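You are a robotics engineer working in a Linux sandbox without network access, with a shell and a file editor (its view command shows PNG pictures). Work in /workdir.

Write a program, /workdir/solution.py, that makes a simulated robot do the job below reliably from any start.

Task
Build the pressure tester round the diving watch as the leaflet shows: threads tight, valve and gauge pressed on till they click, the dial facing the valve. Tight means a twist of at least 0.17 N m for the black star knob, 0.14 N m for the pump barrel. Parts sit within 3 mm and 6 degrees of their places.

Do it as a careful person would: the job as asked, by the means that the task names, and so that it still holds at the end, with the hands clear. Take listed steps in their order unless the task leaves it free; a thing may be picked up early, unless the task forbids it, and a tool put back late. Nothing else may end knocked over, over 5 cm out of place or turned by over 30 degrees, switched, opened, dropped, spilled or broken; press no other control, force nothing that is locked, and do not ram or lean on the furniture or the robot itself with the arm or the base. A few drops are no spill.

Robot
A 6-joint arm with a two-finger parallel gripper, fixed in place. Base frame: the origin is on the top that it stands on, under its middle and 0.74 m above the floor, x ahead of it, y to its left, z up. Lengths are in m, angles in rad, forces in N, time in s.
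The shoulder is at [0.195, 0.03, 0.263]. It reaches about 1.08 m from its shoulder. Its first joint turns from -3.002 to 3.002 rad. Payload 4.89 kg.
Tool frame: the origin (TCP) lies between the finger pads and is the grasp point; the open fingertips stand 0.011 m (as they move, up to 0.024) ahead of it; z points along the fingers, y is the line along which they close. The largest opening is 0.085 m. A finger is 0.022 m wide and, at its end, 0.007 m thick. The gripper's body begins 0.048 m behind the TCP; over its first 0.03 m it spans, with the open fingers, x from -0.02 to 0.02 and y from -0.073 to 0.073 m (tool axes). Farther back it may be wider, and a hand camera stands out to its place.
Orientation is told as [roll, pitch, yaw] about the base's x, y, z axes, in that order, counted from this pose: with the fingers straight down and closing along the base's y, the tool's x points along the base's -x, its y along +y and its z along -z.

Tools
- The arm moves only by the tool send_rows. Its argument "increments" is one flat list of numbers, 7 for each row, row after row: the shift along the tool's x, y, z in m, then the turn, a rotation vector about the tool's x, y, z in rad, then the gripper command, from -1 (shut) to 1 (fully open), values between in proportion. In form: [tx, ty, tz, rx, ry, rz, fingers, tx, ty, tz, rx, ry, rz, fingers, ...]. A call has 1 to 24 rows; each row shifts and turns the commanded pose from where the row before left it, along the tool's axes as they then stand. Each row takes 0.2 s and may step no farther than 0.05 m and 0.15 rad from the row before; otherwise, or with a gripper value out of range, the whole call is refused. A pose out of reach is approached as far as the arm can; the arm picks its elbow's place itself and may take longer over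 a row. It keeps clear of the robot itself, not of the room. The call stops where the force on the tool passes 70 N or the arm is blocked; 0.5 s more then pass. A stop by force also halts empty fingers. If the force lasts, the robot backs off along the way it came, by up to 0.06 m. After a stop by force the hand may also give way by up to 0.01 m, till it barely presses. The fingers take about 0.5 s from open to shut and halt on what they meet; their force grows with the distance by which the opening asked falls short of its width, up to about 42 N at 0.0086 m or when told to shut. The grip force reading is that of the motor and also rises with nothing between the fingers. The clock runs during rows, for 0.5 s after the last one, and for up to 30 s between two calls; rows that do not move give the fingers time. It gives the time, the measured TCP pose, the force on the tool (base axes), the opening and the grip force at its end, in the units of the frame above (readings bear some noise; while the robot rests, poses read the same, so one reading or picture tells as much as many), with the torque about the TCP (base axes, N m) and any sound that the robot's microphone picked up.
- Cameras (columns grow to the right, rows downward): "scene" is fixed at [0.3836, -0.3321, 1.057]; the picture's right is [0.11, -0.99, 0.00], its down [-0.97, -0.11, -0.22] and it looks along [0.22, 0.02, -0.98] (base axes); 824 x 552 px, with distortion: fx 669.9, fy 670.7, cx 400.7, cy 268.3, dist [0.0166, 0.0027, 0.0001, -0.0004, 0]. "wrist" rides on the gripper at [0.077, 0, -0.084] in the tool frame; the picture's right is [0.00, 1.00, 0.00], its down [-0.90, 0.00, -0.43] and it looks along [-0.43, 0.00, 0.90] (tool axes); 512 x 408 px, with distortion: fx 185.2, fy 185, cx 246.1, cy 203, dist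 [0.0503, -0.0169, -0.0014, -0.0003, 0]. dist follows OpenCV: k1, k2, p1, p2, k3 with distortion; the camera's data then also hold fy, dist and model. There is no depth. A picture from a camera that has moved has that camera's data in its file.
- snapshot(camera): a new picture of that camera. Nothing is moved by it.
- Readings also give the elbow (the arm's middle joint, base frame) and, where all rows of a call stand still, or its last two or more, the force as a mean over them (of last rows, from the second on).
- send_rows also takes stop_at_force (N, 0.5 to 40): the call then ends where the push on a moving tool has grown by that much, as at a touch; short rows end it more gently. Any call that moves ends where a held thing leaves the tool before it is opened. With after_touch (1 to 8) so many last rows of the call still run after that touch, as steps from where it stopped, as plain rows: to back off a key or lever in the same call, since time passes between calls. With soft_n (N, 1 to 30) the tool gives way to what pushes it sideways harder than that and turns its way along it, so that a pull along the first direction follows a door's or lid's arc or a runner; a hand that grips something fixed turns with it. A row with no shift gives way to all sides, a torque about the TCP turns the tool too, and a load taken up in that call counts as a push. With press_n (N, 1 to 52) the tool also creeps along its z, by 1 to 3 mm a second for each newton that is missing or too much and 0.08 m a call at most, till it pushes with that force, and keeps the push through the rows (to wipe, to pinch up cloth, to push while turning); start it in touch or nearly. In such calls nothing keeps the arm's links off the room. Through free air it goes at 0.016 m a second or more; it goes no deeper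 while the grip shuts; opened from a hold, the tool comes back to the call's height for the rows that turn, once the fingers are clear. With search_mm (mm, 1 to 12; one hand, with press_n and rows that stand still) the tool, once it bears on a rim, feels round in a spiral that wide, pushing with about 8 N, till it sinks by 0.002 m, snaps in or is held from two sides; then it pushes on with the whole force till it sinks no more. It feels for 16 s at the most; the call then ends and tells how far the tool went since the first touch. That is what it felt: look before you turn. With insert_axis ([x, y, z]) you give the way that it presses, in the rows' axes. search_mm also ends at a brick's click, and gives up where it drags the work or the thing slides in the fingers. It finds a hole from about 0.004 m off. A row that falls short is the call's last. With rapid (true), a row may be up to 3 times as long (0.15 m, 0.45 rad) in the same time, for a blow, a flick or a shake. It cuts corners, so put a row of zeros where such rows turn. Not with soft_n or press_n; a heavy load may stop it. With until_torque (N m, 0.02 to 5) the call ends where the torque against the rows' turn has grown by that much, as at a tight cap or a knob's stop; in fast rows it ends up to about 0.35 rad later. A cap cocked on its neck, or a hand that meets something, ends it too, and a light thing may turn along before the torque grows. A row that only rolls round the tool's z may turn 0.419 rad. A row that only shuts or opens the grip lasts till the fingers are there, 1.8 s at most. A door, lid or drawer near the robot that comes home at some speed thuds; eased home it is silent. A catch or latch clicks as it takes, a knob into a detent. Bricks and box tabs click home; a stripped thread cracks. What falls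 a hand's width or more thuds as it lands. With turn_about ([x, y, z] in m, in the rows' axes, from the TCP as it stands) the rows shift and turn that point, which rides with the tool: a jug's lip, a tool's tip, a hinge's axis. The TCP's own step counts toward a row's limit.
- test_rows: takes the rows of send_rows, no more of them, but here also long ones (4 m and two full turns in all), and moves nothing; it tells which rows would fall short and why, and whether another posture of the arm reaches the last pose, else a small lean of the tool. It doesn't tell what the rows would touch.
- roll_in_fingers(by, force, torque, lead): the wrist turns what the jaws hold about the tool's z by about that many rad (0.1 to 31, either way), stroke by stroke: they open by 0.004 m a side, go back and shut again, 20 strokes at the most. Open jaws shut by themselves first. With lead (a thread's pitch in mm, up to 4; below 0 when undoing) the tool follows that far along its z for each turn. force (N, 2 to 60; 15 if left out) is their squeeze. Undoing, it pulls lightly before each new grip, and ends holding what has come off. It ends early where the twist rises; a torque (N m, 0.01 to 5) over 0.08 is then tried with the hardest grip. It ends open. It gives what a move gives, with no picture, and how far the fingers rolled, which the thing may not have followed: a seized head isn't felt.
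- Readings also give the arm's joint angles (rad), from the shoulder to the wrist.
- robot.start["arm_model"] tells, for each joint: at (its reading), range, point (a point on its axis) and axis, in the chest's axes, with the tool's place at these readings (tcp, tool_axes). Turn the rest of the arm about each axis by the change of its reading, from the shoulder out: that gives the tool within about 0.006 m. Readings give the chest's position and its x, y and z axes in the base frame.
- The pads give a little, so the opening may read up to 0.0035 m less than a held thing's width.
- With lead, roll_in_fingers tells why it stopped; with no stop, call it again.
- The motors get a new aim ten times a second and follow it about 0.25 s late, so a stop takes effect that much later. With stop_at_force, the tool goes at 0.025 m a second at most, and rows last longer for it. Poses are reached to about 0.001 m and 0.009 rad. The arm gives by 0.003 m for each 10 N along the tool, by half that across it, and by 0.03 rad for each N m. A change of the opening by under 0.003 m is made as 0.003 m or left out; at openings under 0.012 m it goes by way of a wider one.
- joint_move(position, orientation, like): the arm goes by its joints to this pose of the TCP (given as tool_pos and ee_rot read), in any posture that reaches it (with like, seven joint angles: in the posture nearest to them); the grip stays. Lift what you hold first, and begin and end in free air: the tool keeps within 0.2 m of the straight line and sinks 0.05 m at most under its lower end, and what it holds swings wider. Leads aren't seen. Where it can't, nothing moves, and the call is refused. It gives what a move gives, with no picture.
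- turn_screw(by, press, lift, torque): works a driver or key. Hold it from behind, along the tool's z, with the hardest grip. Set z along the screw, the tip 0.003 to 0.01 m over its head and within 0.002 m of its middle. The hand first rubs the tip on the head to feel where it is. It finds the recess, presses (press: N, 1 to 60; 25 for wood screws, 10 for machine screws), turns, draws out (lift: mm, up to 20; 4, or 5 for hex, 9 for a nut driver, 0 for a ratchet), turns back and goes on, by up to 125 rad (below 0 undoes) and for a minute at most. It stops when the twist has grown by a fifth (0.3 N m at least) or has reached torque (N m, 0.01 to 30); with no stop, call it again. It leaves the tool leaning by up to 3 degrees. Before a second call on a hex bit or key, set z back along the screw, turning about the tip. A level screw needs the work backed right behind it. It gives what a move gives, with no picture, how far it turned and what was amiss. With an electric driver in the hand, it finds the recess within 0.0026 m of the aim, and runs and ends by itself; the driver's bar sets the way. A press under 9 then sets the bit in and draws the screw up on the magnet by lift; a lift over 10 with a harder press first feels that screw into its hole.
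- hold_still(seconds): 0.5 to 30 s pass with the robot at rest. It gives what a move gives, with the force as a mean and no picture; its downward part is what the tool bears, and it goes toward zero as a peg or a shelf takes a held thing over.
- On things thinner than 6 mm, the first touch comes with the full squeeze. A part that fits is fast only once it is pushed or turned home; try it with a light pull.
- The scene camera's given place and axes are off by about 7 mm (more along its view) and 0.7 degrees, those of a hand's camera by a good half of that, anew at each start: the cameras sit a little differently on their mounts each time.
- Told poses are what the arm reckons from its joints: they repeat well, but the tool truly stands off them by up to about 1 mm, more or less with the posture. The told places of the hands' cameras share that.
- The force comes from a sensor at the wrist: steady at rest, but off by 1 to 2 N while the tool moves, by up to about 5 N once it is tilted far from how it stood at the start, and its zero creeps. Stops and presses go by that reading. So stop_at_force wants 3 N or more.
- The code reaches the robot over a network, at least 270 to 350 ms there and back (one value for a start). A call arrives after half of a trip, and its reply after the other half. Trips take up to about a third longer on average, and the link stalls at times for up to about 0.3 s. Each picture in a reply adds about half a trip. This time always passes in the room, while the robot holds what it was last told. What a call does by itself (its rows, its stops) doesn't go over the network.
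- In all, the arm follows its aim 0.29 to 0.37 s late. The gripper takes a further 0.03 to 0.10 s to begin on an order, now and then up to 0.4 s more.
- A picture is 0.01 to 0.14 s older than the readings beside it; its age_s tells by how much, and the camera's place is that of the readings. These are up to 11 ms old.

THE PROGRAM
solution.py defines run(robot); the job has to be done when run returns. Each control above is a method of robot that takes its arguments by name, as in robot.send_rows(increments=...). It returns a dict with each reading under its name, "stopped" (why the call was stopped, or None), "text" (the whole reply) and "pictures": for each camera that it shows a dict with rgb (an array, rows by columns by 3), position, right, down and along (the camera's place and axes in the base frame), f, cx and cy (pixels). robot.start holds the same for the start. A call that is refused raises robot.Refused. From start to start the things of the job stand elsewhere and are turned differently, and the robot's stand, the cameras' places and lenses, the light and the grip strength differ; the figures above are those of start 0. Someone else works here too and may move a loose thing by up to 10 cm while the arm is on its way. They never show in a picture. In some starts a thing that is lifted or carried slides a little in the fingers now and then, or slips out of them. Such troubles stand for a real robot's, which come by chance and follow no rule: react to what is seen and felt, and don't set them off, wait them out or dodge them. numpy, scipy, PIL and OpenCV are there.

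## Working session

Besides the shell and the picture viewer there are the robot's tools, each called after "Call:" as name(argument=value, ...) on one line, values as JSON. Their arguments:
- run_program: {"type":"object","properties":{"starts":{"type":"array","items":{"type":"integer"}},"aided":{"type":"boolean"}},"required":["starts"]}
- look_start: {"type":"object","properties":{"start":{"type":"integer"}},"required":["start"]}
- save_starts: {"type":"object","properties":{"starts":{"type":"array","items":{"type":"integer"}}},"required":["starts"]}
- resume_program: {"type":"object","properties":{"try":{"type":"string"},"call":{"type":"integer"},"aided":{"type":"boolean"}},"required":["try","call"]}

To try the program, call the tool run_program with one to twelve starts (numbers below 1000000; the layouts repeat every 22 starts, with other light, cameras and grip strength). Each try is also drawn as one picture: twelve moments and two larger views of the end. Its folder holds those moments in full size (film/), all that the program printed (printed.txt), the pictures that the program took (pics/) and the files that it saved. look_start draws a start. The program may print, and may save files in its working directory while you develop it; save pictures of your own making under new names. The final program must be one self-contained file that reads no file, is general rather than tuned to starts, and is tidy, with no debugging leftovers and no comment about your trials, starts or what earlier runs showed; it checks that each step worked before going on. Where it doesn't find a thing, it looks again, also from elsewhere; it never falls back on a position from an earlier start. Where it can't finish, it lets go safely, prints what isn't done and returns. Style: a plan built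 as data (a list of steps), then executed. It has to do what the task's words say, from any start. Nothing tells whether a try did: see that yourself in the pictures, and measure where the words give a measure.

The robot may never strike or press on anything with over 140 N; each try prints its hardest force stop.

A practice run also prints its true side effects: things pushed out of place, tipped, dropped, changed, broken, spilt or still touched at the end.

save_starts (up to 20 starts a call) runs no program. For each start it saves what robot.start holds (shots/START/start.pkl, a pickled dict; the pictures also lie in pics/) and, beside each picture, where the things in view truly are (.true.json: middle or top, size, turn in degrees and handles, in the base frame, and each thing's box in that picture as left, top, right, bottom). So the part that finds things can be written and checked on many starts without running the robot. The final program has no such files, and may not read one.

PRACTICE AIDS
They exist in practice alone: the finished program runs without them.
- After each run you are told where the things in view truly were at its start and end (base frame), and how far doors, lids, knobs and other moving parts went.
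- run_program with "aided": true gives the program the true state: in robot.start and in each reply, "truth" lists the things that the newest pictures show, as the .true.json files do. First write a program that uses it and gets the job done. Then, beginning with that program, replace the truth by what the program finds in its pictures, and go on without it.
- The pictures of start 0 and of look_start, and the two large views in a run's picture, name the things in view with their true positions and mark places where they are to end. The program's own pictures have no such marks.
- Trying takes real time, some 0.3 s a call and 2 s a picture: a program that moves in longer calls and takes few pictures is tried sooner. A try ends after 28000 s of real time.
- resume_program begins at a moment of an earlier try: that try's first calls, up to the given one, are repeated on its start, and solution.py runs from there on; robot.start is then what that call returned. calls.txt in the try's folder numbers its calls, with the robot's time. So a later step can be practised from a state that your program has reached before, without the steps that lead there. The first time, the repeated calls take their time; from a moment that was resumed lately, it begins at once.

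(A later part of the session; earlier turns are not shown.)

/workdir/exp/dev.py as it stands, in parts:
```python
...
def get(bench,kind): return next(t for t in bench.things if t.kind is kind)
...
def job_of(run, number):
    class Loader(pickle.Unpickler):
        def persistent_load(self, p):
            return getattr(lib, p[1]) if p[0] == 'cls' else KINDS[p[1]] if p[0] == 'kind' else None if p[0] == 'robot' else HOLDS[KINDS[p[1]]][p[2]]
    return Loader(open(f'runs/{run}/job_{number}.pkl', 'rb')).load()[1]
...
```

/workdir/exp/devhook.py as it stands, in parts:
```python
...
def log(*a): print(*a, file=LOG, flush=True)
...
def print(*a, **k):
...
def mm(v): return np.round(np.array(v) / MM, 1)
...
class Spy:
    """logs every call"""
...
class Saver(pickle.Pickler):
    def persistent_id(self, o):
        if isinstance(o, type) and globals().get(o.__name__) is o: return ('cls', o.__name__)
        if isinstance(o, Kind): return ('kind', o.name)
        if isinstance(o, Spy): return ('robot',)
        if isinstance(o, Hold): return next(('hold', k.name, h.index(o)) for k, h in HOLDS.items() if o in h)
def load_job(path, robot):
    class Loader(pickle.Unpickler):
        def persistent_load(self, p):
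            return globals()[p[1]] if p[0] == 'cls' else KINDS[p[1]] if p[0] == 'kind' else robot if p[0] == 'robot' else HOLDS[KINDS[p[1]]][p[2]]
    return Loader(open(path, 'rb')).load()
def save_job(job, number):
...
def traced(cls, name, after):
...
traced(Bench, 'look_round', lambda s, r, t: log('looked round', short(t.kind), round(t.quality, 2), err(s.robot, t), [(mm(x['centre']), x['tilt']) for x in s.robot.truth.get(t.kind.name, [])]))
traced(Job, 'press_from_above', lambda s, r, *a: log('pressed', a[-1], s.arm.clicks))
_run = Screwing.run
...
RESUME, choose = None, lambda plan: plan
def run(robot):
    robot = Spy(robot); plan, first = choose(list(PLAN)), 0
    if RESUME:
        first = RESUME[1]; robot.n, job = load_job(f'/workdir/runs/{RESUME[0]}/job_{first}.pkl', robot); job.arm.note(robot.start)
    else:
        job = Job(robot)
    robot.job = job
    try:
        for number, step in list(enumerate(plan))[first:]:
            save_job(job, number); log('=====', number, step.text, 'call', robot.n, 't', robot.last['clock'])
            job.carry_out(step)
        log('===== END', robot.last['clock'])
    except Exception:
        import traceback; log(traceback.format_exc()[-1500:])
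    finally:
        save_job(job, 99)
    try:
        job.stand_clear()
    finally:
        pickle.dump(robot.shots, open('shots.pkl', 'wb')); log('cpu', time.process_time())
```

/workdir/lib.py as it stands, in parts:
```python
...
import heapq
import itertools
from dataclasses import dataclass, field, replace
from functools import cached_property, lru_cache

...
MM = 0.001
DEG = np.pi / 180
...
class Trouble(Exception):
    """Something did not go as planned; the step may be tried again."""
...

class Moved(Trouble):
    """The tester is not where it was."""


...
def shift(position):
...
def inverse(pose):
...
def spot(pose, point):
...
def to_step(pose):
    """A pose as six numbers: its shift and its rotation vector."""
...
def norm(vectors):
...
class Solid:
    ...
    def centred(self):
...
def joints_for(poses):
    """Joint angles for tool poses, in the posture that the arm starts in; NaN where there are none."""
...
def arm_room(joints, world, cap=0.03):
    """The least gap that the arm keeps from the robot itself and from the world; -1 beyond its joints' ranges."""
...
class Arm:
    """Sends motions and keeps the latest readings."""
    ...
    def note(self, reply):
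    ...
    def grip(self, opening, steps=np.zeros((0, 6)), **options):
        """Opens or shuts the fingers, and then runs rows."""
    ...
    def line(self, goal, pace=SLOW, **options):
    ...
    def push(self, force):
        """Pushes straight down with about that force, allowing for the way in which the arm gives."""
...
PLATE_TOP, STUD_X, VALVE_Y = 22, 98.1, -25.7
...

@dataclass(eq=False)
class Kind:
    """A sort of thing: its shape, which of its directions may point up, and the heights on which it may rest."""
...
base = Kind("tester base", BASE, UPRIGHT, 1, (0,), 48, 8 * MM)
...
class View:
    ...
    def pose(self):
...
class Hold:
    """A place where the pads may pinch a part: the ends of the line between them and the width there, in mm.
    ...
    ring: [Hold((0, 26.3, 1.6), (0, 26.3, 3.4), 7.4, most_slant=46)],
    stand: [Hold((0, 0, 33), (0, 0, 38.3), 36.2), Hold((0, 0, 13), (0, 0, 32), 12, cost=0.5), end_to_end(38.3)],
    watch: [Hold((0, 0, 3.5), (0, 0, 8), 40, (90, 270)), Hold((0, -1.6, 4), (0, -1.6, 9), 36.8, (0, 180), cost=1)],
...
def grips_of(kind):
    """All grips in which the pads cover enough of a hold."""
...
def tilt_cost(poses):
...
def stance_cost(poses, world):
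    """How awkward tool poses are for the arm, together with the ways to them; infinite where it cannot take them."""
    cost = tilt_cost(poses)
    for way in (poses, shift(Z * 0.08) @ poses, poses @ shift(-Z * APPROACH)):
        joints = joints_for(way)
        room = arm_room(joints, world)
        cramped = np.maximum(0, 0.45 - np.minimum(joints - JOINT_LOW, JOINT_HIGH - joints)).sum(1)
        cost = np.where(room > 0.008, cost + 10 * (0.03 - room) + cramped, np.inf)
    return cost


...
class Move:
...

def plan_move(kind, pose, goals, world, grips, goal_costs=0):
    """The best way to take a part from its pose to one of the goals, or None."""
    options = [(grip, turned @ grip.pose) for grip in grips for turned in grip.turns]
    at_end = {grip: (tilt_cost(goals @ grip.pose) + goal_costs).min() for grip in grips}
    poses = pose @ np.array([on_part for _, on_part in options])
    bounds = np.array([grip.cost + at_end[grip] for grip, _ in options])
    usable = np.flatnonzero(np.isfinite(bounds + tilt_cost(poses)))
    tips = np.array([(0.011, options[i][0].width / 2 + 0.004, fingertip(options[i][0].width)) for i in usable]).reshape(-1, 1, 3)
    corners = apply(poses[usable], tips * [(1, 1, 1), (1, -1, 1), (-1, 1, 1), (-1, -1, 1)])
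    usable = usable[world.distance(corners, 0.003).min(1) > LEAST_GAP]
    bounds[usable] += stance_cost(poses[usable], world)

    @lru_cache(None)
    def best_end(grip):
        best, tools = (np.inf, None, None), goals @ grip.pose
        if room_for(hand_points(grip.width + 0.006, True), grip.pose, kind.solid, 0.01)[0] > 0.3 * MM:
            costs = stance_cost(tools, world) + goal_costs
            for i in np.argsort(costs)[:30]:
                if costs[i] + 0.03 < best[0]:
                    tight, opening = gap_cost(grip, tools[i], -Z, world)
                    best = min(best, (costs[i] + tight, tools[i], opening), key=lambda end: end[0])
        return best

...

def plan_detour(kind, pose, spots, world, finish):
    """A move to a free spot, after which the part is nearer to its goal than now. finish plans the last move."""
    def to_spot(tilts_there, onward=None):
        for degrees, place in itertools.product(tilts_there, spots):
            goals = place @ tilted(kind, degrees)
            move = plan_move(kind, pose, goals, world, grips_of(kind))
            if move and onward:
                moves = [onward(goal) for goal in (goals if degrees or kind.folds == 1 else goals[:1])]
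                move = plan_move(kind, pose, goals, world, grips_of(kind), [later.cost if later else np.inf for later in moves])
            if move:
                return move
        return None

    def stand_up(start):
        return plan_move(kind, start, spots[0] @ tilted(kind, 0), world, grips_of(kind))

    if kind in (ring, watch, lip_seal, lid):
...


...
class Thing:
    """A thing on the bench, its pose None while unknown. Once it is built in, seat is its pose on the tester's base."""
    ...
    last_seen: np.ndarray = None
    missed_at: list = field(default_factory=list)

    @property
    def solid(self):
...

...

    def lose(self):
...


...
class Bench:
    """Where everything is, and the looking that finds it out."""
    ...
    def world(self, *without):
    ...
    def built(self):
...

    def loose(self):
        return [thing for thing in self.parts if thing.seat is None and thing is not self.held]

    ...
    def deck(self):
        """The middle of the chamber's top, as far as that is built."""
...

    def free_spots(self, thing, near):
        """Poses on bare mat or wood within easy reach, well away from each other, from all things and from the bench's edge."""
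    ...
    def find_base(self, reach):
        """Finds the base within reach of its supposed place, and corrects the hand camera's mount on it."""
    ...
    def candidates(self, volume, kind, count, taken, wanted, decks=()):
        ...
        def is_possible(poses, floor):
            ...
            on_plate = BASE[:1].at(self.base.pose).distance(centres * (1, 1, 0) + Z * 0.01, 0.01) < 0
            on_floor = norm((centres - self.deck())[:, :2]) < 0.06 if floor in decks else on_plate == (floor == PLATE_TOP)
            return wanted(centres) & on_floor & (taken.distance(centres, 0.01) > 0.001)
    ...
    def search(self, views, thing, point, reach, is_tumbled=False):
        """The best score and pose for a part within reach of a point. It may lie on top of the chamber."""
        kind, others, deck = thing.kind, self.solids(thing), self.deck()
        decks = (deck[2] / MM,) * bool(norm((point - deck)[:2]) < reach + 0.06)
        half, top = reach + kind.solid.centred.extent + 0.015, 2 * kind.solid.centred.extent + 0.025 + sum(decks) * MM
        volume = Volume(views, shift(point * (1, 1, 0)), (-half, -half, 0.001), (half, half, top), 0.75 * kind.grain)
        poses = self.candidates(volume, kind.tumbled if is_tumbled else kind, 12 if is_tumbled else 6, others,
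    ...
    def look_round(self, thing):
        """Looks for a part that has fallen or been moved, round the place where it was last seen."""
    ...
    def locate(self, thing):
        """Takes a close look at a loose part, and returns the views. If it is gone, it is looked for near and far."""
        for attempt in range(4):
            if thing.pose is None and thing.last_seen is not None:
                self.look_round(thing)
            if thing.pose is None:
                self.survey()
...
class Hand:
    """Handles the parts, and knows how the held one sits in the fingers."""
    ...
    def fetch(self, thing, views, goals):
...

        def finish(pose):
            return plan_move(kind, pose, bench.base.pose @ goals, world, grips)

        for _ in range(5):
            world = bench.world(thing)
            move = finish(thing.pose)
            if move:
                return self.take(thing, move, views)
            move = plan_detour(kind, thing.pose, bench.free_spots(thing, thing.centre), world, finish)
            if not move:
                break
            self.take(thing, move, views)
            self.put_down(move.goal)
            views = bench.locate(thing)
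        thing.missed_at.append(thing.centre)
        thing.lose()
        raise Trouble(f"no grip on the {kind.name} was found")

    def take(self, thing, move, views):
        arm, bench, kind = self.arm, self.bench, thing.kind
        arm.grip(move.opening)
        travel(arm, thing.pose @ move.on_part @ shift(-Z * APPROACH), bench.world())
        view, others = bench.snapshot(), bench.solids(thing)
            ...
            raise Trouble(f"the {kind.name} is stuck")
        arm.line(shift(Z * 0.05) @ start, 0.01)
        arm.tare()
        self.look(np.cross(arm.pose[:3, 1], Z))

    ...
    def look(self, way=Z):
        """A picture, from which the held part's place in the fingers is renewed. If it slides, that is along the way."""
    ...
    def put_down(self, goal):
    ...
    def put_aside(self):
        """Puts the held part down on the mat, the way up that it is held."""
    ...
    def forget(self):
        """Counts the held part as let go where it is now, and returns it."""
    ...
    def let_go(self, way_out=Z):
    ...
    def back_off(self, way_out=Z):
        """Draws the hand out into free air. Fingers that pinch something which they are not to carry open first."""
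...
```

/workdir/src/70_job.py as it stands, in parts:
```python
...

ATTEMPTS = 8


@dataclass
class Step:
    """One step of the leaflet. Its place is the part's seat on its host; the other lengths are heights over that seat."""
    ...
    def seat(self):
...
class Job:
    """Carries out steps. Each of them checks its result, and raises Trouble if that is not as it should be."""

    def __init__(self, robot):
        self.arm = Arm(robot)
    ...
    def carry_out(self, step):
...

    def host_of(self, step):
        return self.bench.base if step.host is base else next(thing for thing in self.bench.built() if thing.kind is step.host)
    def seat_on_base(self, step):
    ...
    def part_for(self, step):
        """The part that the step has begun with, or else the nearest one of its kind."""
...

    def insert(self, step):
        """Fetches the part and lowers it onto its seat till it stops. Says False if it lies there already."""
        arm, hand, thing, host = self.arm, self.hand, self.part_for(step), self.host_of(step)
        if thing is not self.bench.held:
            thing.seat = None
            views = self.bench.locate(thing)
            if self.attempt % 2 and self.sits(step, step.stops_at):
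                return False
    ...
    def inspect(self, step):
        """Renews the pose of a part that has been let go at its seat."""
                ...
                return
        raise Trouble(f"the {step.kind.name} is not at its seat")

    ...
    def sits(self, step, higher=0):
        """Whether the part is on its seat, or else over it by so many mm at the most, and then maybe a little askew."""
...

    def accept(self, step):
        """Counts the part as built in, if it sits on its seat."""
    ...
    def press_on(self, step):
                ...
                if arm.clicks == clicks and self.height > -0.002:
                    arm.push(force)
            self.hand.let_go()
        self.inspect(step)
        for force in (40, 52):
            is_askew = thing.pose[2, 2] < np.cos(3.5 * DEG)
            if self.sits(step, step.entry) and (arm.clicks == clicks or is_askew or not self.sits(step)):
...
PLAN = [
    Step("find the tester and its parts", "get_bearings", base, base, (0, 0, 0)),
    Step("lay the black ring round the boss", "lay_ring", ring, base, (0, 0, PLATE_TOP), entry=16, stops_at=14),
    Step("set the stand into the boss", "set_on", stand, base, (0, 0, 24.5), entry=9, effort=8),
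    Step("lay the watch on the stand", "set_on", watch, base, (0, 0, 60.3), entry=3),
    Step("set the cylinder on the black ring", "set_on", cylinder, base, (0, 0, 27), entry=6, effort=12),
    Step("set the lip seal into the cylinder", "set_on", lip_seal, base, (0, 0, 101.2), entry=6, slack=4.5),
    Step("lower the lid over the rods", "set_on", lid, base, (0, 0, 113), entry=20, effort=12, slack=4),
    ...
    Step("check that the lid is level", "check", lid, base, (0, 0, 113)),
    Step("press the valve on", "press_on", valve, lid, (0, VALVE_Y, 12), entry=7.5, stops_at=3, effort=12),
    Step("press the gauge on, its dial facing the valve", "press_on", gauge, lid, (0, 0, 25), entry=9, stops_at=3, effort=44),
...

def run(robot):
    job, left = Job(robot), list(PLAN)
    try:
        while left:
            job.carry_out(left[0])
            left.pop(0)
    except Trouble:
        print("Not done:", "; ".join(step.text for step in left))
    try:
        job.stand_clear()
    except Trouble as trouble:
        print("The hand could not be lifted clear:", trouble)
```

```bash
cd /workdir && cp -r src src_v4 && cat > exp/p61.py <<'EOF'
from exp.sub import sub
sub('00', "import itertools\n", "import itertools\nfrom collections import Counter\n")
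# stand by its collar
sub('50', "Hold((0, 0, 13), (0, 0, 32), 12, cost=0.5)", "Hold((0, 0, 9), (0, 0, 12), 17.2, cost=0.5)")
# stance: room to come down from above
sub('50', """        cost = np.where(room > 0.008, cost + 10 * (0.03 - room) + cramped, np.inf)
    return cost
""", """        cost = np.where(room > 0.008, cost + 10 * (0.03 - room) + cramped, np.inf)
    return cost + 2 * (arm_room(joints_for(shift(Z * 0.09) @ way), world) < 0.008)
""")
sub('50', '''def plan_move(kind, pose, goals, world, grips, goal_costs=0):
    """The best way to take a part from its pose to one of the goals, or None."""
    options = [(grip, turned @ grip.pose) for grip in grips for turned in grip.turns]
    at_end = {grip: (tilt_cost(goals @ grip.pose) + goal_costs).min() for grip in grips}
    poses = pose @ np.array([on_part for _, on_part in options])
    bounds = np.array([grip.cost + at_end[grip] for grip, _ in options])
''', '''def plan_move(thing, goals, world, grips, goal_costs=0):
    """The best way to take a part to one of the goals, or None. Grips like those that have failed on it come last."""
    options = [(grip, turned @ grip.pose) for grip in grips for turned in grip.turns]
    at_end = {grip: (tilt_cost(goals @ grip.pose) + goal_costs).min() for grip in grips}
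    poses = thing.pose @ np.array([on_part for _, on_part in options])
    bounds = np.array([grip.cost + at_end[grip] for grip, _ in options])
    for failed in thing.failed_grips:
        bounds += 3 * ((norm((poses - failed)[:, :3, 3]) < 0.02) & (norm(to_step(inverse(failed) @ poses)[:, 3:]) < 25 * DEG))
''')
sub('50', "grip.pose, kind.solid, 0.01)", "grip.pose, thing.kind.solid, 0.01)")
sub('50', '''def plan_detour(kind, pose, spots, world, finish):
    """A move to a free spot, after which the part is nearer to its goal than now. finish plans the last move."""
    def to_spot''', '''def plan_detour(thing, spots, world, finish=None):
    """A move to a free spot, after which the part is nearer to its goal than now. finish plans the last move."""
    kind = thing.kind

    def to_spot''')
sub('50', "move = plan_move(kind, pose, goals, world, grips_of(kind))", "move = plan_move(thing, goals, world, grips_of(kind))")
sub('50', "moves = [onward(goal) for goal", "moves = [onward(Thing(kind, goal)) for goal")
sub('50', "move = plan_move(kind, pose, goals, world, grips_of(kind), [later", "move = plan_move(thing, goals, world, grips_of(kind), [later")
sub('50', '''    def stand_up(start):
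        return plan_move(kind, start, spots[0]''', '''    def stand_up(lying):
        return plan_move(lying, spots[0]''')
sub('55', "    missed_at: list = field(default_factory=list)\n", "    missed_at: list = field(default_factory=list)\n    failed_grips: list = field(default_factory=list)\n")
sub('55', """    def free_spots(self""", """    def is_in_chamber(self, point):
        return norm(point[..., :2] - self.base.pose[:2, 3]) < 0.06

    def free_spots(self""")
sub('55', "on_floor = norm((centres - self.deck())[:, :2]) < 0.06 if floor in decks", "on_floor = self.is_in_chamber(centres) if floor in decks")
sub('55', '''It may lie on top of the chamber."""''', '''It may lie on the chamber, or lean on that."""''')
sub('55', '''        decks = (deck[2] / MM,) * bool(norm((point - deck)[:2]) < reach + 0.06)
        half, top = reach + kind.solid.centred.extent + 0.015, 2 * kind.solid.centred.extent + 0.025 + sum(decks) * MM
''', '''        levels = deck[2] / MM + np.arange(24, -41, -8)
        decks = tuple(levels[levels > PLATE_TOP + 4]) * bool(norm((point - deck)[:2]) < reach + 0.06)
        half, top = reach + kind.solid.centred.extent + 0.015, 2 * kind.solid.centred.extent + max(decks + (25,)) * MM
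''')
sub('55', '''            if thing.pose is None and thing.last_seen is not None:
                self.look_round(thing)
''', '''            if attempt == 2:
                thing.last_seen = self.deck()
            if thing.pose is None and thing.last_seen is not None:
                self.look_round(thing)
''')
sub('60', '''        def finish(pose):
            return plan_move(kind, pose, bench.base.pose @ goals, world, grips)
''', '''        def finish(part):
            return plan_move(part, bench.base.pose @ goals, world, grips)
''')
sub('60', '''            move = finish(thing.pose)
            if move:
                return self.take(thing, move, views)
            move = plan_detour(kind, thing.pose, bench.free_spots(thing, thing.centre), world, finish)
            if not move:
                break
            self.take(thing, move, views)
            self.put_down(move.goal)
            views = bench.locate(thing)
        thing.missed_at.append(thing.centre)
        thing.lose()
        raise Trouble(f"no grip on the {kind.name} was found")

    def take(self, thing, move, views):
        arm, bench, kind = self.arm, self.bench, thing.kind
        arm.grip(move.opening)
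''', '''            move = finish(thing)
            if move:
                return self.take(thing, move, views)
            self.move_aside(thing, views, finish)
            views = bench.locate(thing)
        raise Trouble(f"the {kind.name} does not come to lie as it should")

    def move_aside(self, thing, views, finish=None):
        """Takes a part to a free spot."""
        move = plan_detour(thing, self.bench.free_spots(thing, thing.centre), self.bench.world(thing), finish)
        if not move:
            thing.missed_at.append(thing.centre)
            thing.lose()
            raise Trouble(f"no grip on the {thing.kind.name} was found")
        self.take(thing, move, views)
        self.put_down(move.goal)

    def take(self, thing, move, views):
        """Grips a part and lifts it. Till it is up, the grip counts as one that has failed."""
        arm, bench, kind = self.arm, self.bench, thing.kind
        thing.failed_grips.append(thing.pose @ move.on_part)
        arm.grip(move.opening)
''')
sub('60', '''        arm.line(shift(Z * 0.05) @ start, 0.01)
''', '''        arm.line(shift(Z * 0.05) @ start, 0.01)
        thing.failed_grips.pop()
''')
# job
sub('70', "ATTEMPTS = 8\n", "ATTEMPTS = 8\nHIDDEN_BY = {stand: watch, watch: lip_seal, cylinder: lip_seal}\n")
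sub('70', "@dataclass\nclass Step", "@dataclass(eq=False)\nclass Step")
s = open('src/70_job.py').read()
a, b = s.index("    def __init__(self, robot):"), s.index("    def host_of")
s = s[:a] + '''    def __init__(self, robot, plan):
        self.arm = Arm(robot)
        self.bench = Bench(robot, self.arm)
        self.hand = Hand(self.arm, self.bench)
        self.done, self.left, self.failures, self.trouble = [], list(plan), Counter(), None
        self.placed, self.clicks_before = {}, {}
        self.spin = self.tool_at_seat = None

    @property
    def attempt(self):
        return self.failures[self.left[0]]

    def try_next_step(self):
        try:
            if self.trouble:
                self.recover()
            getattr(self, self.left[0].action)(self.left[0])
            self.done.append(self.left.pop(0))
            self.trouble = None
        except Trouble as trouble:
            print(f"{self.left[0].text}: {trouble}")
            self.trouble = trouble
            self.failures[self.left[0]] += 1
            if isinstance(trouble, Lost) and self.bench.held:
                self.hand.forget().lose()

    def recover(self):
        """Gets back to a state from which the step can begin anew."""
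        hand, bench, step = self.hand, self.bench, self.left[0]
        hand.back_off()
        if isinstance(self.trouble, Moved):
            bench.find_base(0.1)
        elif bench.held and (self.attempt % 2 == 0 or self.spin is None):
            hand.put_aside()
        if step.kind in (watch, cylinder, lip_seal, lid) and not bench.held and not bench.has_built(lid):
            if self.part_for(step).pose is None:
                bench.locate(self.part_for(step))
            self.take_back()

    def take_back(self):
        """Goes back to the first step whose part has been upset since, of those that can be seen."""
        for step in self.done[::-1]:
            if step.action == "set_on" and not self.bench.has_built(HIDDEN_BY.get(step.kind)) and not self.still_sits(step):
                print(f"{step.text}: to be done again")
                while step in self.done:
                    self.left.insert(0, self.done.pop())
                    self.part_for(self.left[0]).seat = None
                self.part_for(step).lose()
                self.failures[step] += 1

''' + s[b:]
open('src/70_job.py', 'w').write(s)
sub('55', """    def loose(self):""", """    def has_built(self, kind):
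        return any(thing.kind is kind for thing in self.built())

    def loose(self):""")
sub('70', '''    def insert(self, step):
''', '''    def clear_chamber(self, but):
        """Takes away loose parts that have come to lie on the chamber, the topmost first."""
        bench = self.bench
        for thing in bench.loose()[::-1]:
            place = thing.last_seen if thing.pose is None else thing.centre
            if thing is not but and place is not None and bench.is_in_chamber(place):
                views = bench.locate(thing)
                if bench.is_in_chamber(thing.centre):
                    self.hand.move_aside(thing, views)

    def insert(self, step):
''')
sub('70', '''            thing.seat = None
            views = self.bench.locate(thing)
''', '''            thing.seat = self.spin = None
            self.clear_chamber(but=thing)
            views = self.bench.locate(thing)
''')
sub('70', '''    def accept(self, step):''', '''    def still_sits(self, step):
        try:
            self.inspect(step)
        except Astray:
            return False
        return self.sits(step)

    def accept(self, step):''')
sub('70', 'raise Trouble(f"the {step.kind.name} is not at its seat")', 'raise Astray(f"the {step.kind.name} is not at its seat")')
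sub('00', '''class Moved(Trouble):''', '''class Astray(Trouble):
    """A part is not on its seat."""


class Moved(Trouble):''')
sub('70', '''                    arm.push(force)
            self.hand.let_go()
''', '''                    arm.push(force)
            self.hand.look()
            self.on_nipple = (arm.pose @ self.hand.in_hand - self.bench.base.pose @ self.seat_on_base(step))[2, 3]
            self.hand.let_go()
''')
sub('70', "np.cos(3.5 * DEG)", "np.cos(2.5 * DEG)")
sub('70', "entry=7.5, stops_at=3, effort=12)", "entry=7.5, stops_at=7, effort=28)")
sub('70', '''    Step("set the lip seal''', '''    Step("check that the watch still lies on the stand", "check", watch, base, (0, 0, 60.3)),
    Step("set the lip seal''')
sub('70', '''    job, left = Job(robot), list(PLAN)
    try:
        while left:
            job.carry_out(left[0])
            left.pop(0)
    except Trouble:
        print("Not done:", "; ".join(step.text for step in left))
''', '''    job = Job(robot, PLAN)
    while job.left and job.attempt < ATTEMPTS:
        job.try_next_step()
    if job.left:
        print("Not done:", "; ".join(step.text for step in job.left))
''')
# dev hook
H = '/workdir/exp/devhook.py'
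sub(H, "        if isinstance(o, Spy): return ('robot',)\n", "        if isinstance(o, Spy): return ('robot',)\n        if isinstance(o, Step) and o in PLAN: return ('step', PLAN.index(o))\n")
sub(H, "            return globals()[p[1]] if p[0] == 'cls' else", "            return PLAN[p[1]] if p[0] == 'step' else globals()[p[1]] if p[0] == 'cls' else")
s = open(H).read()
a, b = s.index("def run(robot):"), s.index("    except Exception:")
s = s[:a] + '''def run(robot):
    robot = Spy(robot); plan = choose(list(PLAN)); saved = set()
    if RESUME:
        robot.n, job = load_job(f'/workdir/runs/{RESUME[0]}/job_{RESUME[1]}.pkl', robot); job.arm.note(robot.start)
    else:
        job = Job(robot, plan)
    robot.job = job
    try:
        while job.left and job.attempt < ATTEMPTS:
            number = len(job.done)
            if not job.trouble:
                if number not in saved: save_job(job, number); saved.add(number)
                log('=====', number, job.left[0].text, 'call', robot.n, 't', robot.last['clock'])
            job.try_next_step()
        log('===== END' if not job.left else '===== GAVE UP', robot.last['clock'])
''' + s[b:]
s = s.replace("traced(Job, 'press_from_above'", "traced(Hand, 'let_go', lambda s, r, *a: hasattr(s.arm.robot.job, 'on_nipple') and log('on nipple', mm(s.arm.robot.job.__dict__.pop('on_nipple'))))\ntraced(Job, 'press_from_above'")
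open(H, 'w').write(s)
sub('/workdir/exp/dev.py', "            return getattr(lib, p[1]) if p[0] == 'cls'", "            return PLAN[p[1]] if p[0] == 'step' else getattr(lib, p[1]) if p[0] == 'cls'")
EOF
python3 -m exp.p61 && python3 build.py && cat exp/t52.py && cat exp/t50.py | head -50
```

```text
from dev import *
def insp(run,step,cam):
    L=open(f'runs/{run}/log.txt').read()
    if f'===== {step} ' not in L: return None
    L=L.split(f'===== {step} ')[1].split('=====')[0]
    if '> inspect' not in L: return None
    part=L.split('> inspect')[-1].split('inspected')[0].split('PRINT')[0]
    idx=[int(l.split()[2]) for l in part.splitlines() if ' snap ' in l]
    return views(run,cam,idx[0],idx[-1]+1)
if __name__=='__main__':
  A=tube(GLASS,29.5,60,79.5)+tube(RIM,29.5,79.5,80); B=tube(RIM,29.5,79.5,80); C=tube(GLASS,29.5,79.5,80)
  for run in sorted(os.path.basename(r) for r in glob.glob('runs/020*')+glob.glob('runs/019*')):
    if not os.path.exists(f'runs/{run}/job_4.pkl'): continue
    job=job_of(run,4); b=job.bench; th=next(t for t in b.parts if t.kind is cylinder); w=next(t for t in b.parts if t.kind is watch); out=run
    for step in (4,3):
        V=insp(run,step,b.camera)
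        if not V: continue
        b.calibrate(V,b.base.pose); home=b.base.pose@PLAN[4].seat
        out+=' | '
        for S in (B,C):
            p=fit(V,S.centred,home@shift(S.middle),(3,2,2),spread_of(1,1),b.solids(th))
            out+=f' {edge_score(V,S.centred,p,b.solids(th)):.2f}/{colour_score(V,S.centred,p,b.solids(th)):.2f} {mm(norm(p[:3,3]-spot(home,S.middle)))}'
    for step in (3,2):
        V=insp(run,step,b.camera)
        if not V: continue
        home=b.base.pose@PLAN[3].seat
        q,p=refine(V,watch,home,b.solids(w)); out+=f' | w {edge_score(V,WATCH,p,b.solids(w)):.2f}/{colour_score(V,WATCH,p,b.solids(w)):.2f}'
    print(out,flush=True)
from dev import *
import lib,sys
N=[0]; P=lib.plan_move
def pm(*a):
    N[0]+=1; return P(*a)
lib.plan_move=pm
def show(m,pose,kind):
    return m and f"h{HOLDS[kind].index(m.grip.hold)} lean {m.grip.lean / DEG:.0f} c{m.cost:.1f} ->tilt {angle_between(m.goal[:3,2],Z)/DEG:.0f} tt{[round(angle_between((p @ m.on_part)[:3, 2], -Z) / DEG) for p in (pose, m.goal)]}"
def chain(job,th,step,pose):
    b=job.bench; kind=th.kind; th.pose=pose
    world=b.world(th); grips=[g for g in grips_of(kind) if g.hold is HOLDS[kind][0] and (g.is_square or kind not in HELD_SQUARE)]
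    goals=job.seat_on_base(step)@shift(Z*step.stops_at*MM)@(SPINS[:1] if kind.folds==1 else SPINS)
    finish=lambda p: lib.plan_move(kind,p,b.base.pose@goals,world,grips)
    out=[]
    for k in range(5):
        t=time.time(); N[0]=0; m=finish(pose)
        if m: out.append(f'DONE {time.time()-t:.0f}s '+show(m,pose,kind)); break
        m=plan_detour(kind,pose,b.free_spots(th,centre(kind,pose)),world,finish); out.append(f'{time.time()-t:.0f}s/{N[0]} {show(m,pose,kind)}')
        if not m: out.append('FAIL'); break
        pose=m.goal
    return ' | '.join(out)
STEP={ring:1,stand:2,watch:3,cylinder:4,lip_seal:5,lid:6,knob:7,valve:20,gauge:21,barrel:22,plunger:25}
OLD={ring:1,stand:2,watch:3,cylinder:4,lip_seal:5,lid:6,knob:7,valve:15,gauge:16,barrel:17,plunger:19}
TILTS={ring:(0,),stand:(0,70,180),watch:(0,180),cylinder:(0,90),lip_seal:(0,180),lid:(0,160),knob:(0,70,180),valve:(0,88,180),gauge:(0,90,-90),barrel:(0,90,180),plunger:(0,86,180)}
if __name__=='__main__':
    run=sys.argv[1]; rng=np.random.default_rng(int(sys.argv[2]))
    for kind in STEP:
        if len(sys.argv)>3 and kind.name.split()[-1] not in sys.argv[3:]: continue
        job=job_of(run,OLD[kind]); b=job.bench; th=next(t for t in b.loose() if t.kind is kind); step=PLAN[STEP[kind]]
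        print(kind.name,'as found:',th.pose is not None and chain(job,th,step,th.pose),flush=True)
        for tilt in TILTS[kind]:
            rest=resting(kind,np.cos(tilt*DEG)*Z+np.sin(tilt*DEG)*Y)
            if kind is ring: rest=np.eye(4)
            w=b.world(th)
            while True:
                p=spot(b.frame,(rng.uniform(-.35,.35),rng.uniform(-.45,-.1),0))*(1,1,0)
                pose=shift(p)@turn(Z,rng.uniform(0,7))@rest
                if w[1:].distance(apply(pose,kind.solid.skin(4*MM)),0.01).min()>0.002: break
            print('   tilt',tilt,mm(p[:2]),chain(job,th,step,pose),flush=True)
```

```bash
cd /workdir && ls && wc -l src/*.py
```

```text
build.py
exp
lg
lib.py
lq
mont.py
pics
runs
shots
solution.py
src
src_v1
src_v2
src_v3
src_v4
start0
v
   118 src/00_head.py
   206 src/10_solid.py
   140 src/20_robot.py
   202 src/25_arm.py
    97 src/30_parts.py
   249 src/40_view.py
   145 src/45_search.py
   220 src/50_grips.py
   369 src/55_bench.py
   189 src/60_handling.py
   124 src/65_screwing.py
   328 src/70_job.py
  2387 total
```

```bash
cd /workdir && cat src/70_job.py
```

```text
# ---------------------------------------------------------------- the job

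ATTEMPTS = 8
HIDDEN_BY = {stand: watch, watch: lip_seal, cylinder: lip_seal}


@dataclass(eq=False)
class Step:
    """One step of the leaflet. Its place is the part's seat on its host; the other lengths are heights over that seat."""
    text: str
    action: str
    kind: Kind
    host: Kind
    place: tuple
    entry: float = 0
    stops_at: float = 0
    effort: float = 0
    slack: float = 3

    @property
    def seat(self):
        return shift(np.array(self.place) * MM)


class Job:
    """Carries out steps. Each of them checks its result, and raises Trouble if that is not as it should be."""

    def __init__(self, robot, plan):
        self.arm = Arm(robot)
        self.bench = Bench(robot, self.arm)
        self.hand = Hand(self.arm, self.bench)
        self.done, self.left, self.failures, self.trouble = [], list(plan), Counter(), None
        self.placed, self.clicks_before = {}, {}
        self.spin = self.tool_at_seat = None

    @property
    def attempt(self):
        return self.failures[self.left[0]]

    def try_next_step(self):
        try:
            if self.trouble:
                self.recover()
            getattr(self, self.left[0].action)(self.left[0])
            self.done.append(self.left.pop(0))
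            self.trouble = None
        except Trouble as trouble:
            print(f"{self.left[0].text}: {trouble}")
            self.trouble = trouble
            self.failures[self.left[0]] += 1
            if isinstance(trouble, Lost) and self.bench.held:
                self.hand.forget().lose()

    def recover(self):
        """Gets back to a state from which the step can begin anew."""
        hand, bench, step = self.hand, self.bench, self.left[0]
        hand.back_off()
        if isinstance(self.trouble, Moved):
            bench.find_base(0.1)
        elif bench.held and (self.attempt % 2 == 0 or self.spin is None):
            hand.put_aside()
        if step.kind in (watch, cylinder, lip_seal, lid) and not bench.held and not bench.has_built(lid):
            if self.part_for(step).pose is None:
                bench.locate(self.part_for(step))
            self.take_back()

    def take_back(self):
        """Goes back to the first step whose part has been upset since, of those that can be seen."""
        for step in self.done[::-1]:
            if step.action == "set_on" and not self.bench.has_built(HIDDEN_BY.get(step.kind)) and not self.still_sits(step):
                print(f"{step.text}: to be done again")
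                while step in self.done:
                    self.left.insert(0, self.done.pop())
                    self.part_for(self.left[0]).seat = None
                self.part_for(step).lose()
                self.failures[step] += 1

    def host_of(self, step):
        return self.bench.base if step.host is base else next(thing for thing in self.bench.built() if thing.kind is step.host)

    def seat_on_base(self, step):
        return step.seat if step.host is base else self.host_of(step).seat @ step.seat

    def part_for(self, step):
        """The part that the step has begun with, or else the nearest one of its kind."""
        key = (step.kind, step.place)
        if key not in self.placed:
            spare = [thing for thing in self.bench.parts if thing.kind is step.kind and thing not in self.placed.values()]
            self.placed[key] = min(spare, key=lambda thing: 9 if thing.pose is None else norm(thing.centre - self.bench.base.centre))
        return self.placed[key]

    # ------------------------------------------------------------ putting a part in

    def clear_chamber(self, but):
        """Takes away loose parts that have come to lie on the chamber, the topmost first."""
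        bench = self.bench
        for thing in bench.loose()[::-1]:
            place = thing.last_seen if thing.pose is None else thing.centre
            if thing is not but and place is not None and bench.is_in_chamber(place):
                views = bench.locate(thing)
                if bench.is_in_chamber(thing.centre):
                    self.hand.move_aside(thing, views)

    def insert(self, step):
        """Fetches the part and lowers it onto its seat till it stops. Says False if it lies there already."""
        arm, hand, thing, host = self.arm, self.hand, self.part_for(step), self.host_of(step)
        if thing is not self.bench.held:
            thing.seat = self.spin = None
            self.clear_chamber(but=thing)
            views = self.bench.locate(thing)
            if self.attempt % 2 and self.sits(step, step.stops_at):
                return False
            goal = self.seat_on_base(step) @ shift(Z * step.stops_at * MM)
            hand.fetch(thing, views, goal @ (SPINS[:1] if step.kind.folds == 1 else SPINS))
            self.spin = turn(Z, heading(inverse(host.pose) @ hand.move.goal)) if step.kind.folds != 1 else np.eye(4)
        self.tool_at_seat = hand.bring(host, step.seat @ self.spin, step.entry * MM)
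        arm.line(shift(-Z * 0.003) @ self.tool_at_seat, MM if step.entry < 30 else 0.002, stop_at_force=TOUCH)
        on_the_rim = max(step.stops_at + 2, step.entry - 2.5) * MM
        if step.kind is not ring and self.height > on_the_rim:
            arm.wait(3, press_n=10, search_mm=3, insert_axis=(-arm.pose[2, :3]).tolist())
            arm.line(arm.pose)
            self.lower(TOUCH)
            if self.height > on_the_rim:
                raise Trouble(f"the {step.kind.name} does not go in")
        return True

    @property
    def height(self):
        """How far the held part is over its seat."""
        return (self.arm.pose - self.tool_at_seat)[2, 3]

    def lower(self, force):
        """Lowers the held part toward its seat till it bears with a force. What gives way is passed."""
        for _ in range(8):
            height = self.height
            goal = shift(-Z * (height + 0.002 + GIVE[2] * force)) @ self.arm.pose
            if not self.arm.line(goal, 0.002 if height > 0.01 else MM, stop_at_force=force) or self.height > height - MM:
                return

    def press_from_above(self, thing, poses, opening, force):
        arm = self.arm
        pose = self.hand.poise(poses @ shift(-Z * fingertip(opening)), opening, thing)
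        arm.line(shift(Z * 0.004) @ pose, stop_at_force=TOUCH)
        arm.line(shift(-Z * 0.012) @ pose, MM, stop_at_force=TOUCH)
        arm.wait(6, press_n=force)
        self.hand.back_off()

    def press_on_top(self, thing, force):
        top = spot(thing.pose, Z * thing.kind.solid.bounds()[1][:, 2].max())
        self.press_from_above(thing, shift(top) @ SPINS @ DOWN, 0, force)

    # ------------------------------------------------------------ checking how it sits

    def inspect(self, step):
        """Renews the pose of a part that has been let go at its seat."""
        bench, thing = self.bench, self.part_for(step)
        kind, seat = LOOKS_IN_PLACE.get(step.kind, step.kind), self.seat_on_base(step)
        more_views = bench.views_of(centre(kind, bench.base.pose @ seat), 0.03, thing)
        for _ in range(2):
            views = list(itertools.islice(more_views, 3))
            bench.calibrate(views, bench.base.pose)
            poses = (bench.base.pose @ seat, thing.pose, shift(Z * 0.003) @ bench.base.pose @ seat)
            quality, pose = best_of(refine(views, kind, pose, bench.solids(thing)) for pose in poses)
            self.quality = quality
            if quality > 0.28:
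                thing.pose = pose
                return
        raise Astray(f"the {step.kind.name} is not at its seat")

    def offset(self, step):
        """How far the part is aside, above and askew of its seat."""
        kind = step.kind
        local = inverse(self.bench.base.pose @ self.seat_on_base(step)) @ self.part_for(step).pose
        away = centre(kind, local) - kind.solid.middle
        return norm(away[:2]), away[2], norm(to_step(local)[3:]) if kind.folds == 1 else angle_between(local[:3, 2], Z)

    def sits(self, step, higher=0):
        """Whether the part is on its seat, or else over it by so many mm at the most, and then maybe a little askew."""
        aside, above, askew = self.offset(step)
        return aside < 0.003 and -step.slack < above / MM < step.slack + higher and askew < (14 if higher else 6) * DEG

    def still_sits(self, step):
        try:
            self.inspect(step)
        except Astray:
            return False
        return self.sits(step)

    def accept(self, step):
        """Counts the part as built in, if it sits on its seat."""
        thing = self.part_for(step)
        if not self.sits(step):
            raise Trouble(f"the {step.kind.name} does not sit right")
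        self.bench.build_in(thing, self.bench.base.pose @ step.seat if step.kind in (ring, cylinder) else thing.pose)

    # ------------------------------------------------------------ the actions

    def get_bearings(self, _):
        self.bench.get_bearings()

    def check(self, step):
        self.inspect(step)
        self.accept(step)

    def lay_ring(self, step):
        """Lets the ring go just over the boss, and presses it down round that where it hangs."""
        thing = self.part_for(step)
        if self.insert(step):
            self.hand.let_go()
        self.inspect(step)
        for _ in range(3):
            _, above, askew = self.offset(step)
            if self.sits(step, step.stops_at) and (above > 0.0015 or askew > 5 * DEG):
                poses = self.bench.base.pose @ step.seat @ turn(Z, round_about(6) + 30 * DEG) @ shift(Z * 0.01) @ DOWN
                slopes = np.abs(poses[:, :3, 1] @ thing.pose[:3, 2])
                self.press_from_above(thing, poses[slopes > 0.95 * slopes.max()], 0.053, 14)
                self.inspect(step)
        self.accept(step)

    def set_on(self, step):
        if self.insert(step):
            if step.effort:
                self.lower(step.effort)
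            if self.height > (step.stops_at + 4) * MM:
                raise Trouble(f"the {step.kind.name} does not go home")
            self.hand.let_go()
        self.inspect(step)
        if step.stops_at and self.sits(step, step.stops_at) and not self.sits(step):
            self.press_on_top(self.part_for(step), step.effort)
            self.inspect(step)
        self.accept(step)

    def press_on(self, step):
        """Pushes the part on, harder and harder, till it clicks: first as it is held, then with the fingertips."""
        arm, thing = self.arm, self.part_for(step)
        clicks = self.clicks_before.setdefault(thing, arm.clicks)
        if arm.clicks == clicks and self.insert(step):
            for force in range(12, step.effort + 1, 8):
                if arm.clicks == clicks and self.height > -0.002:
                    arm.push(force)
            self.hand.look()
            self.on_nipple = (arm.pose @ self.hand.in_hand - self.bench.base.pose @ self.seat_on_base(step))[2, 3]
            self.hand.let_go()
        self.inspect(step)
        for force in (40, 52):
            is_askew = thing.pose[2, 2] < np.cos(2.5 * DEG)
            if self.sits(step, step.entry) and (arm.clicks == clicks or is_askew or not self.sits(step)):
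                self.press_on_top(thing, force)
                self.inspect(step)
        if arm.clicks == clicks:
            raise Trouble(f"the {step.kind.name} does not click")
        self.accept(step)

    def screw_on(self, step):
        """Sets the part on its thread and runs it down till it is nearly home."""
        bench, thing = self.bench, self.part_for(step)
        screwing = Screwing(self.hand, thing, step.seat)
        if thing.seat is None and self.insert(step):
            pose = bench.base.pose @ step.seat @ shift(Z * step.stops_at * MM) @ self.spin
            bench.build_in(self.hand.forget(), pose)
            screwing.start()
        else:
            bench.build_in(thing, bench.base.pose @ step.seat @ shift(Z * max(0, self.offset(step)[1])))
            screwing.come_round()
        screwing.run_down(0.0012)
        screwing.leave()

    def tighten(self, step):
        thing = self.part_for(step)
        if thing.seat is None:
            self.screw_on(step)
        screwing = Screwing(self.hand, thing, step.seat)
        screwing.come_round()
        screwing.tighten(step.effort)
        screwing.leave()

    def stand_clear(self):
        """Puts down what is still held, and lifts the hand away."""
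        if self.bench.held:
            self.hand.put_aside()
        self.hand.back_off()
        self.arm.open_wide(self.bench.world())
        self.arm.line(shift(Z * max(0.01, min(0.08, 0.33 - self.arm.pose[2, 3]))) @ self.arm.pose, FAST)


def knob_step(text, action, number, torque=0):
    angle = ROD_ANGLES[number - 1]
    return Step(text.format(number), action, knob, base, (ROD_CIRCLE * np.cos(angle), ROD_CIRCLE * np.sin(angle), 121),
                entry=12, stops_at=5.8, effort=torque)


def barrel_step(text, action, torque=0):
    return Step(text, action, barrel, base, (STUD_X, 0, 25.4), entry=8, stops_at=4.2, effort=torque)


PLAN = [
    Step("find the tester and its parts", "get_bearings", base, base, (0, 0, 0)),
    Step("lay the black ring round the boss", "lay_ring", ring, base, (0, 0, PLATE_TOP), entry=16, stops_at=14),
    Step("set the stand into the boss", "set_on", stand, base, (0, 0, 24.5), entry=9, effort=8),
    Step("lay the watch on the stand", "set_on", watch, base, (0, 0, 60.3), entry=3),
    Step("set the cylinder on the black ring", "set_on", cylinder, base, (0, 0, 27), entry=6, effort=12),
    Step("check that the watch still lies on the stand", "check", watch, base, (0, 0, 60.3)),
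    Step("set the lip seal into the cylinder", "set_on", lip_seal, base, (0, 0, 101.2), entry=6, slack=4.5),
    Step("lower the lid over the rods", "set_on", lid, base, (0, 0, 113), entry=20, effort=12, slack=4),
    *[knob_step("run knob {} down its rod", "screw_on", number) for number in (1, 2, 3)],
    *[knob_step("turn knob {} till it bears", "tighten", number, SNUG) for number in (3, 2)],
    *[knob_step("tighten knob {}", "tighten", number, 0.23) for number in (1, 3, 2, 1)],
    *[knob_step("check that knob {} is down", "check", number) for number in (1, 2, 3)],
    Step("check that the lid is level", "check", lid, base, (0, 0, 113)),
    Step("press the valve on", "press_on", valve, lid, (0, VALVE_Y, 12), entry=7.5, stops_at=7, effort=28),
    Step("press the gauge on, its dial facing the valve", "press_on", gauge, lid, (0, 0, 25), entry=9, stops_at=3, effort=44),
    barrel_step("screw the pump barrel onto its stud", "screw_on"),
    barrel_step("tighten the pump barrel", "tighten", 0.2),
    barrel_step("check that the pump barrel is down", "check"),
    Step("slide the plunger into the barrel", "set_on", plunger, barrel, (0, 0, 21.3), entry=70.7, stops_at=7, effort=15),
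]


def run(robot):
    job = Job(robot, PLAN)
    while job.left and job.attempt < ATTEMPTS:
        job.try_next_step()
    if job.left:
        print("Not done:", "; ".join(step.text for step in job.left))
    try:
        job.stand_clear()
    except Trouble as trouble:
        print("The hand could not be lifted clear:", trouble)
```

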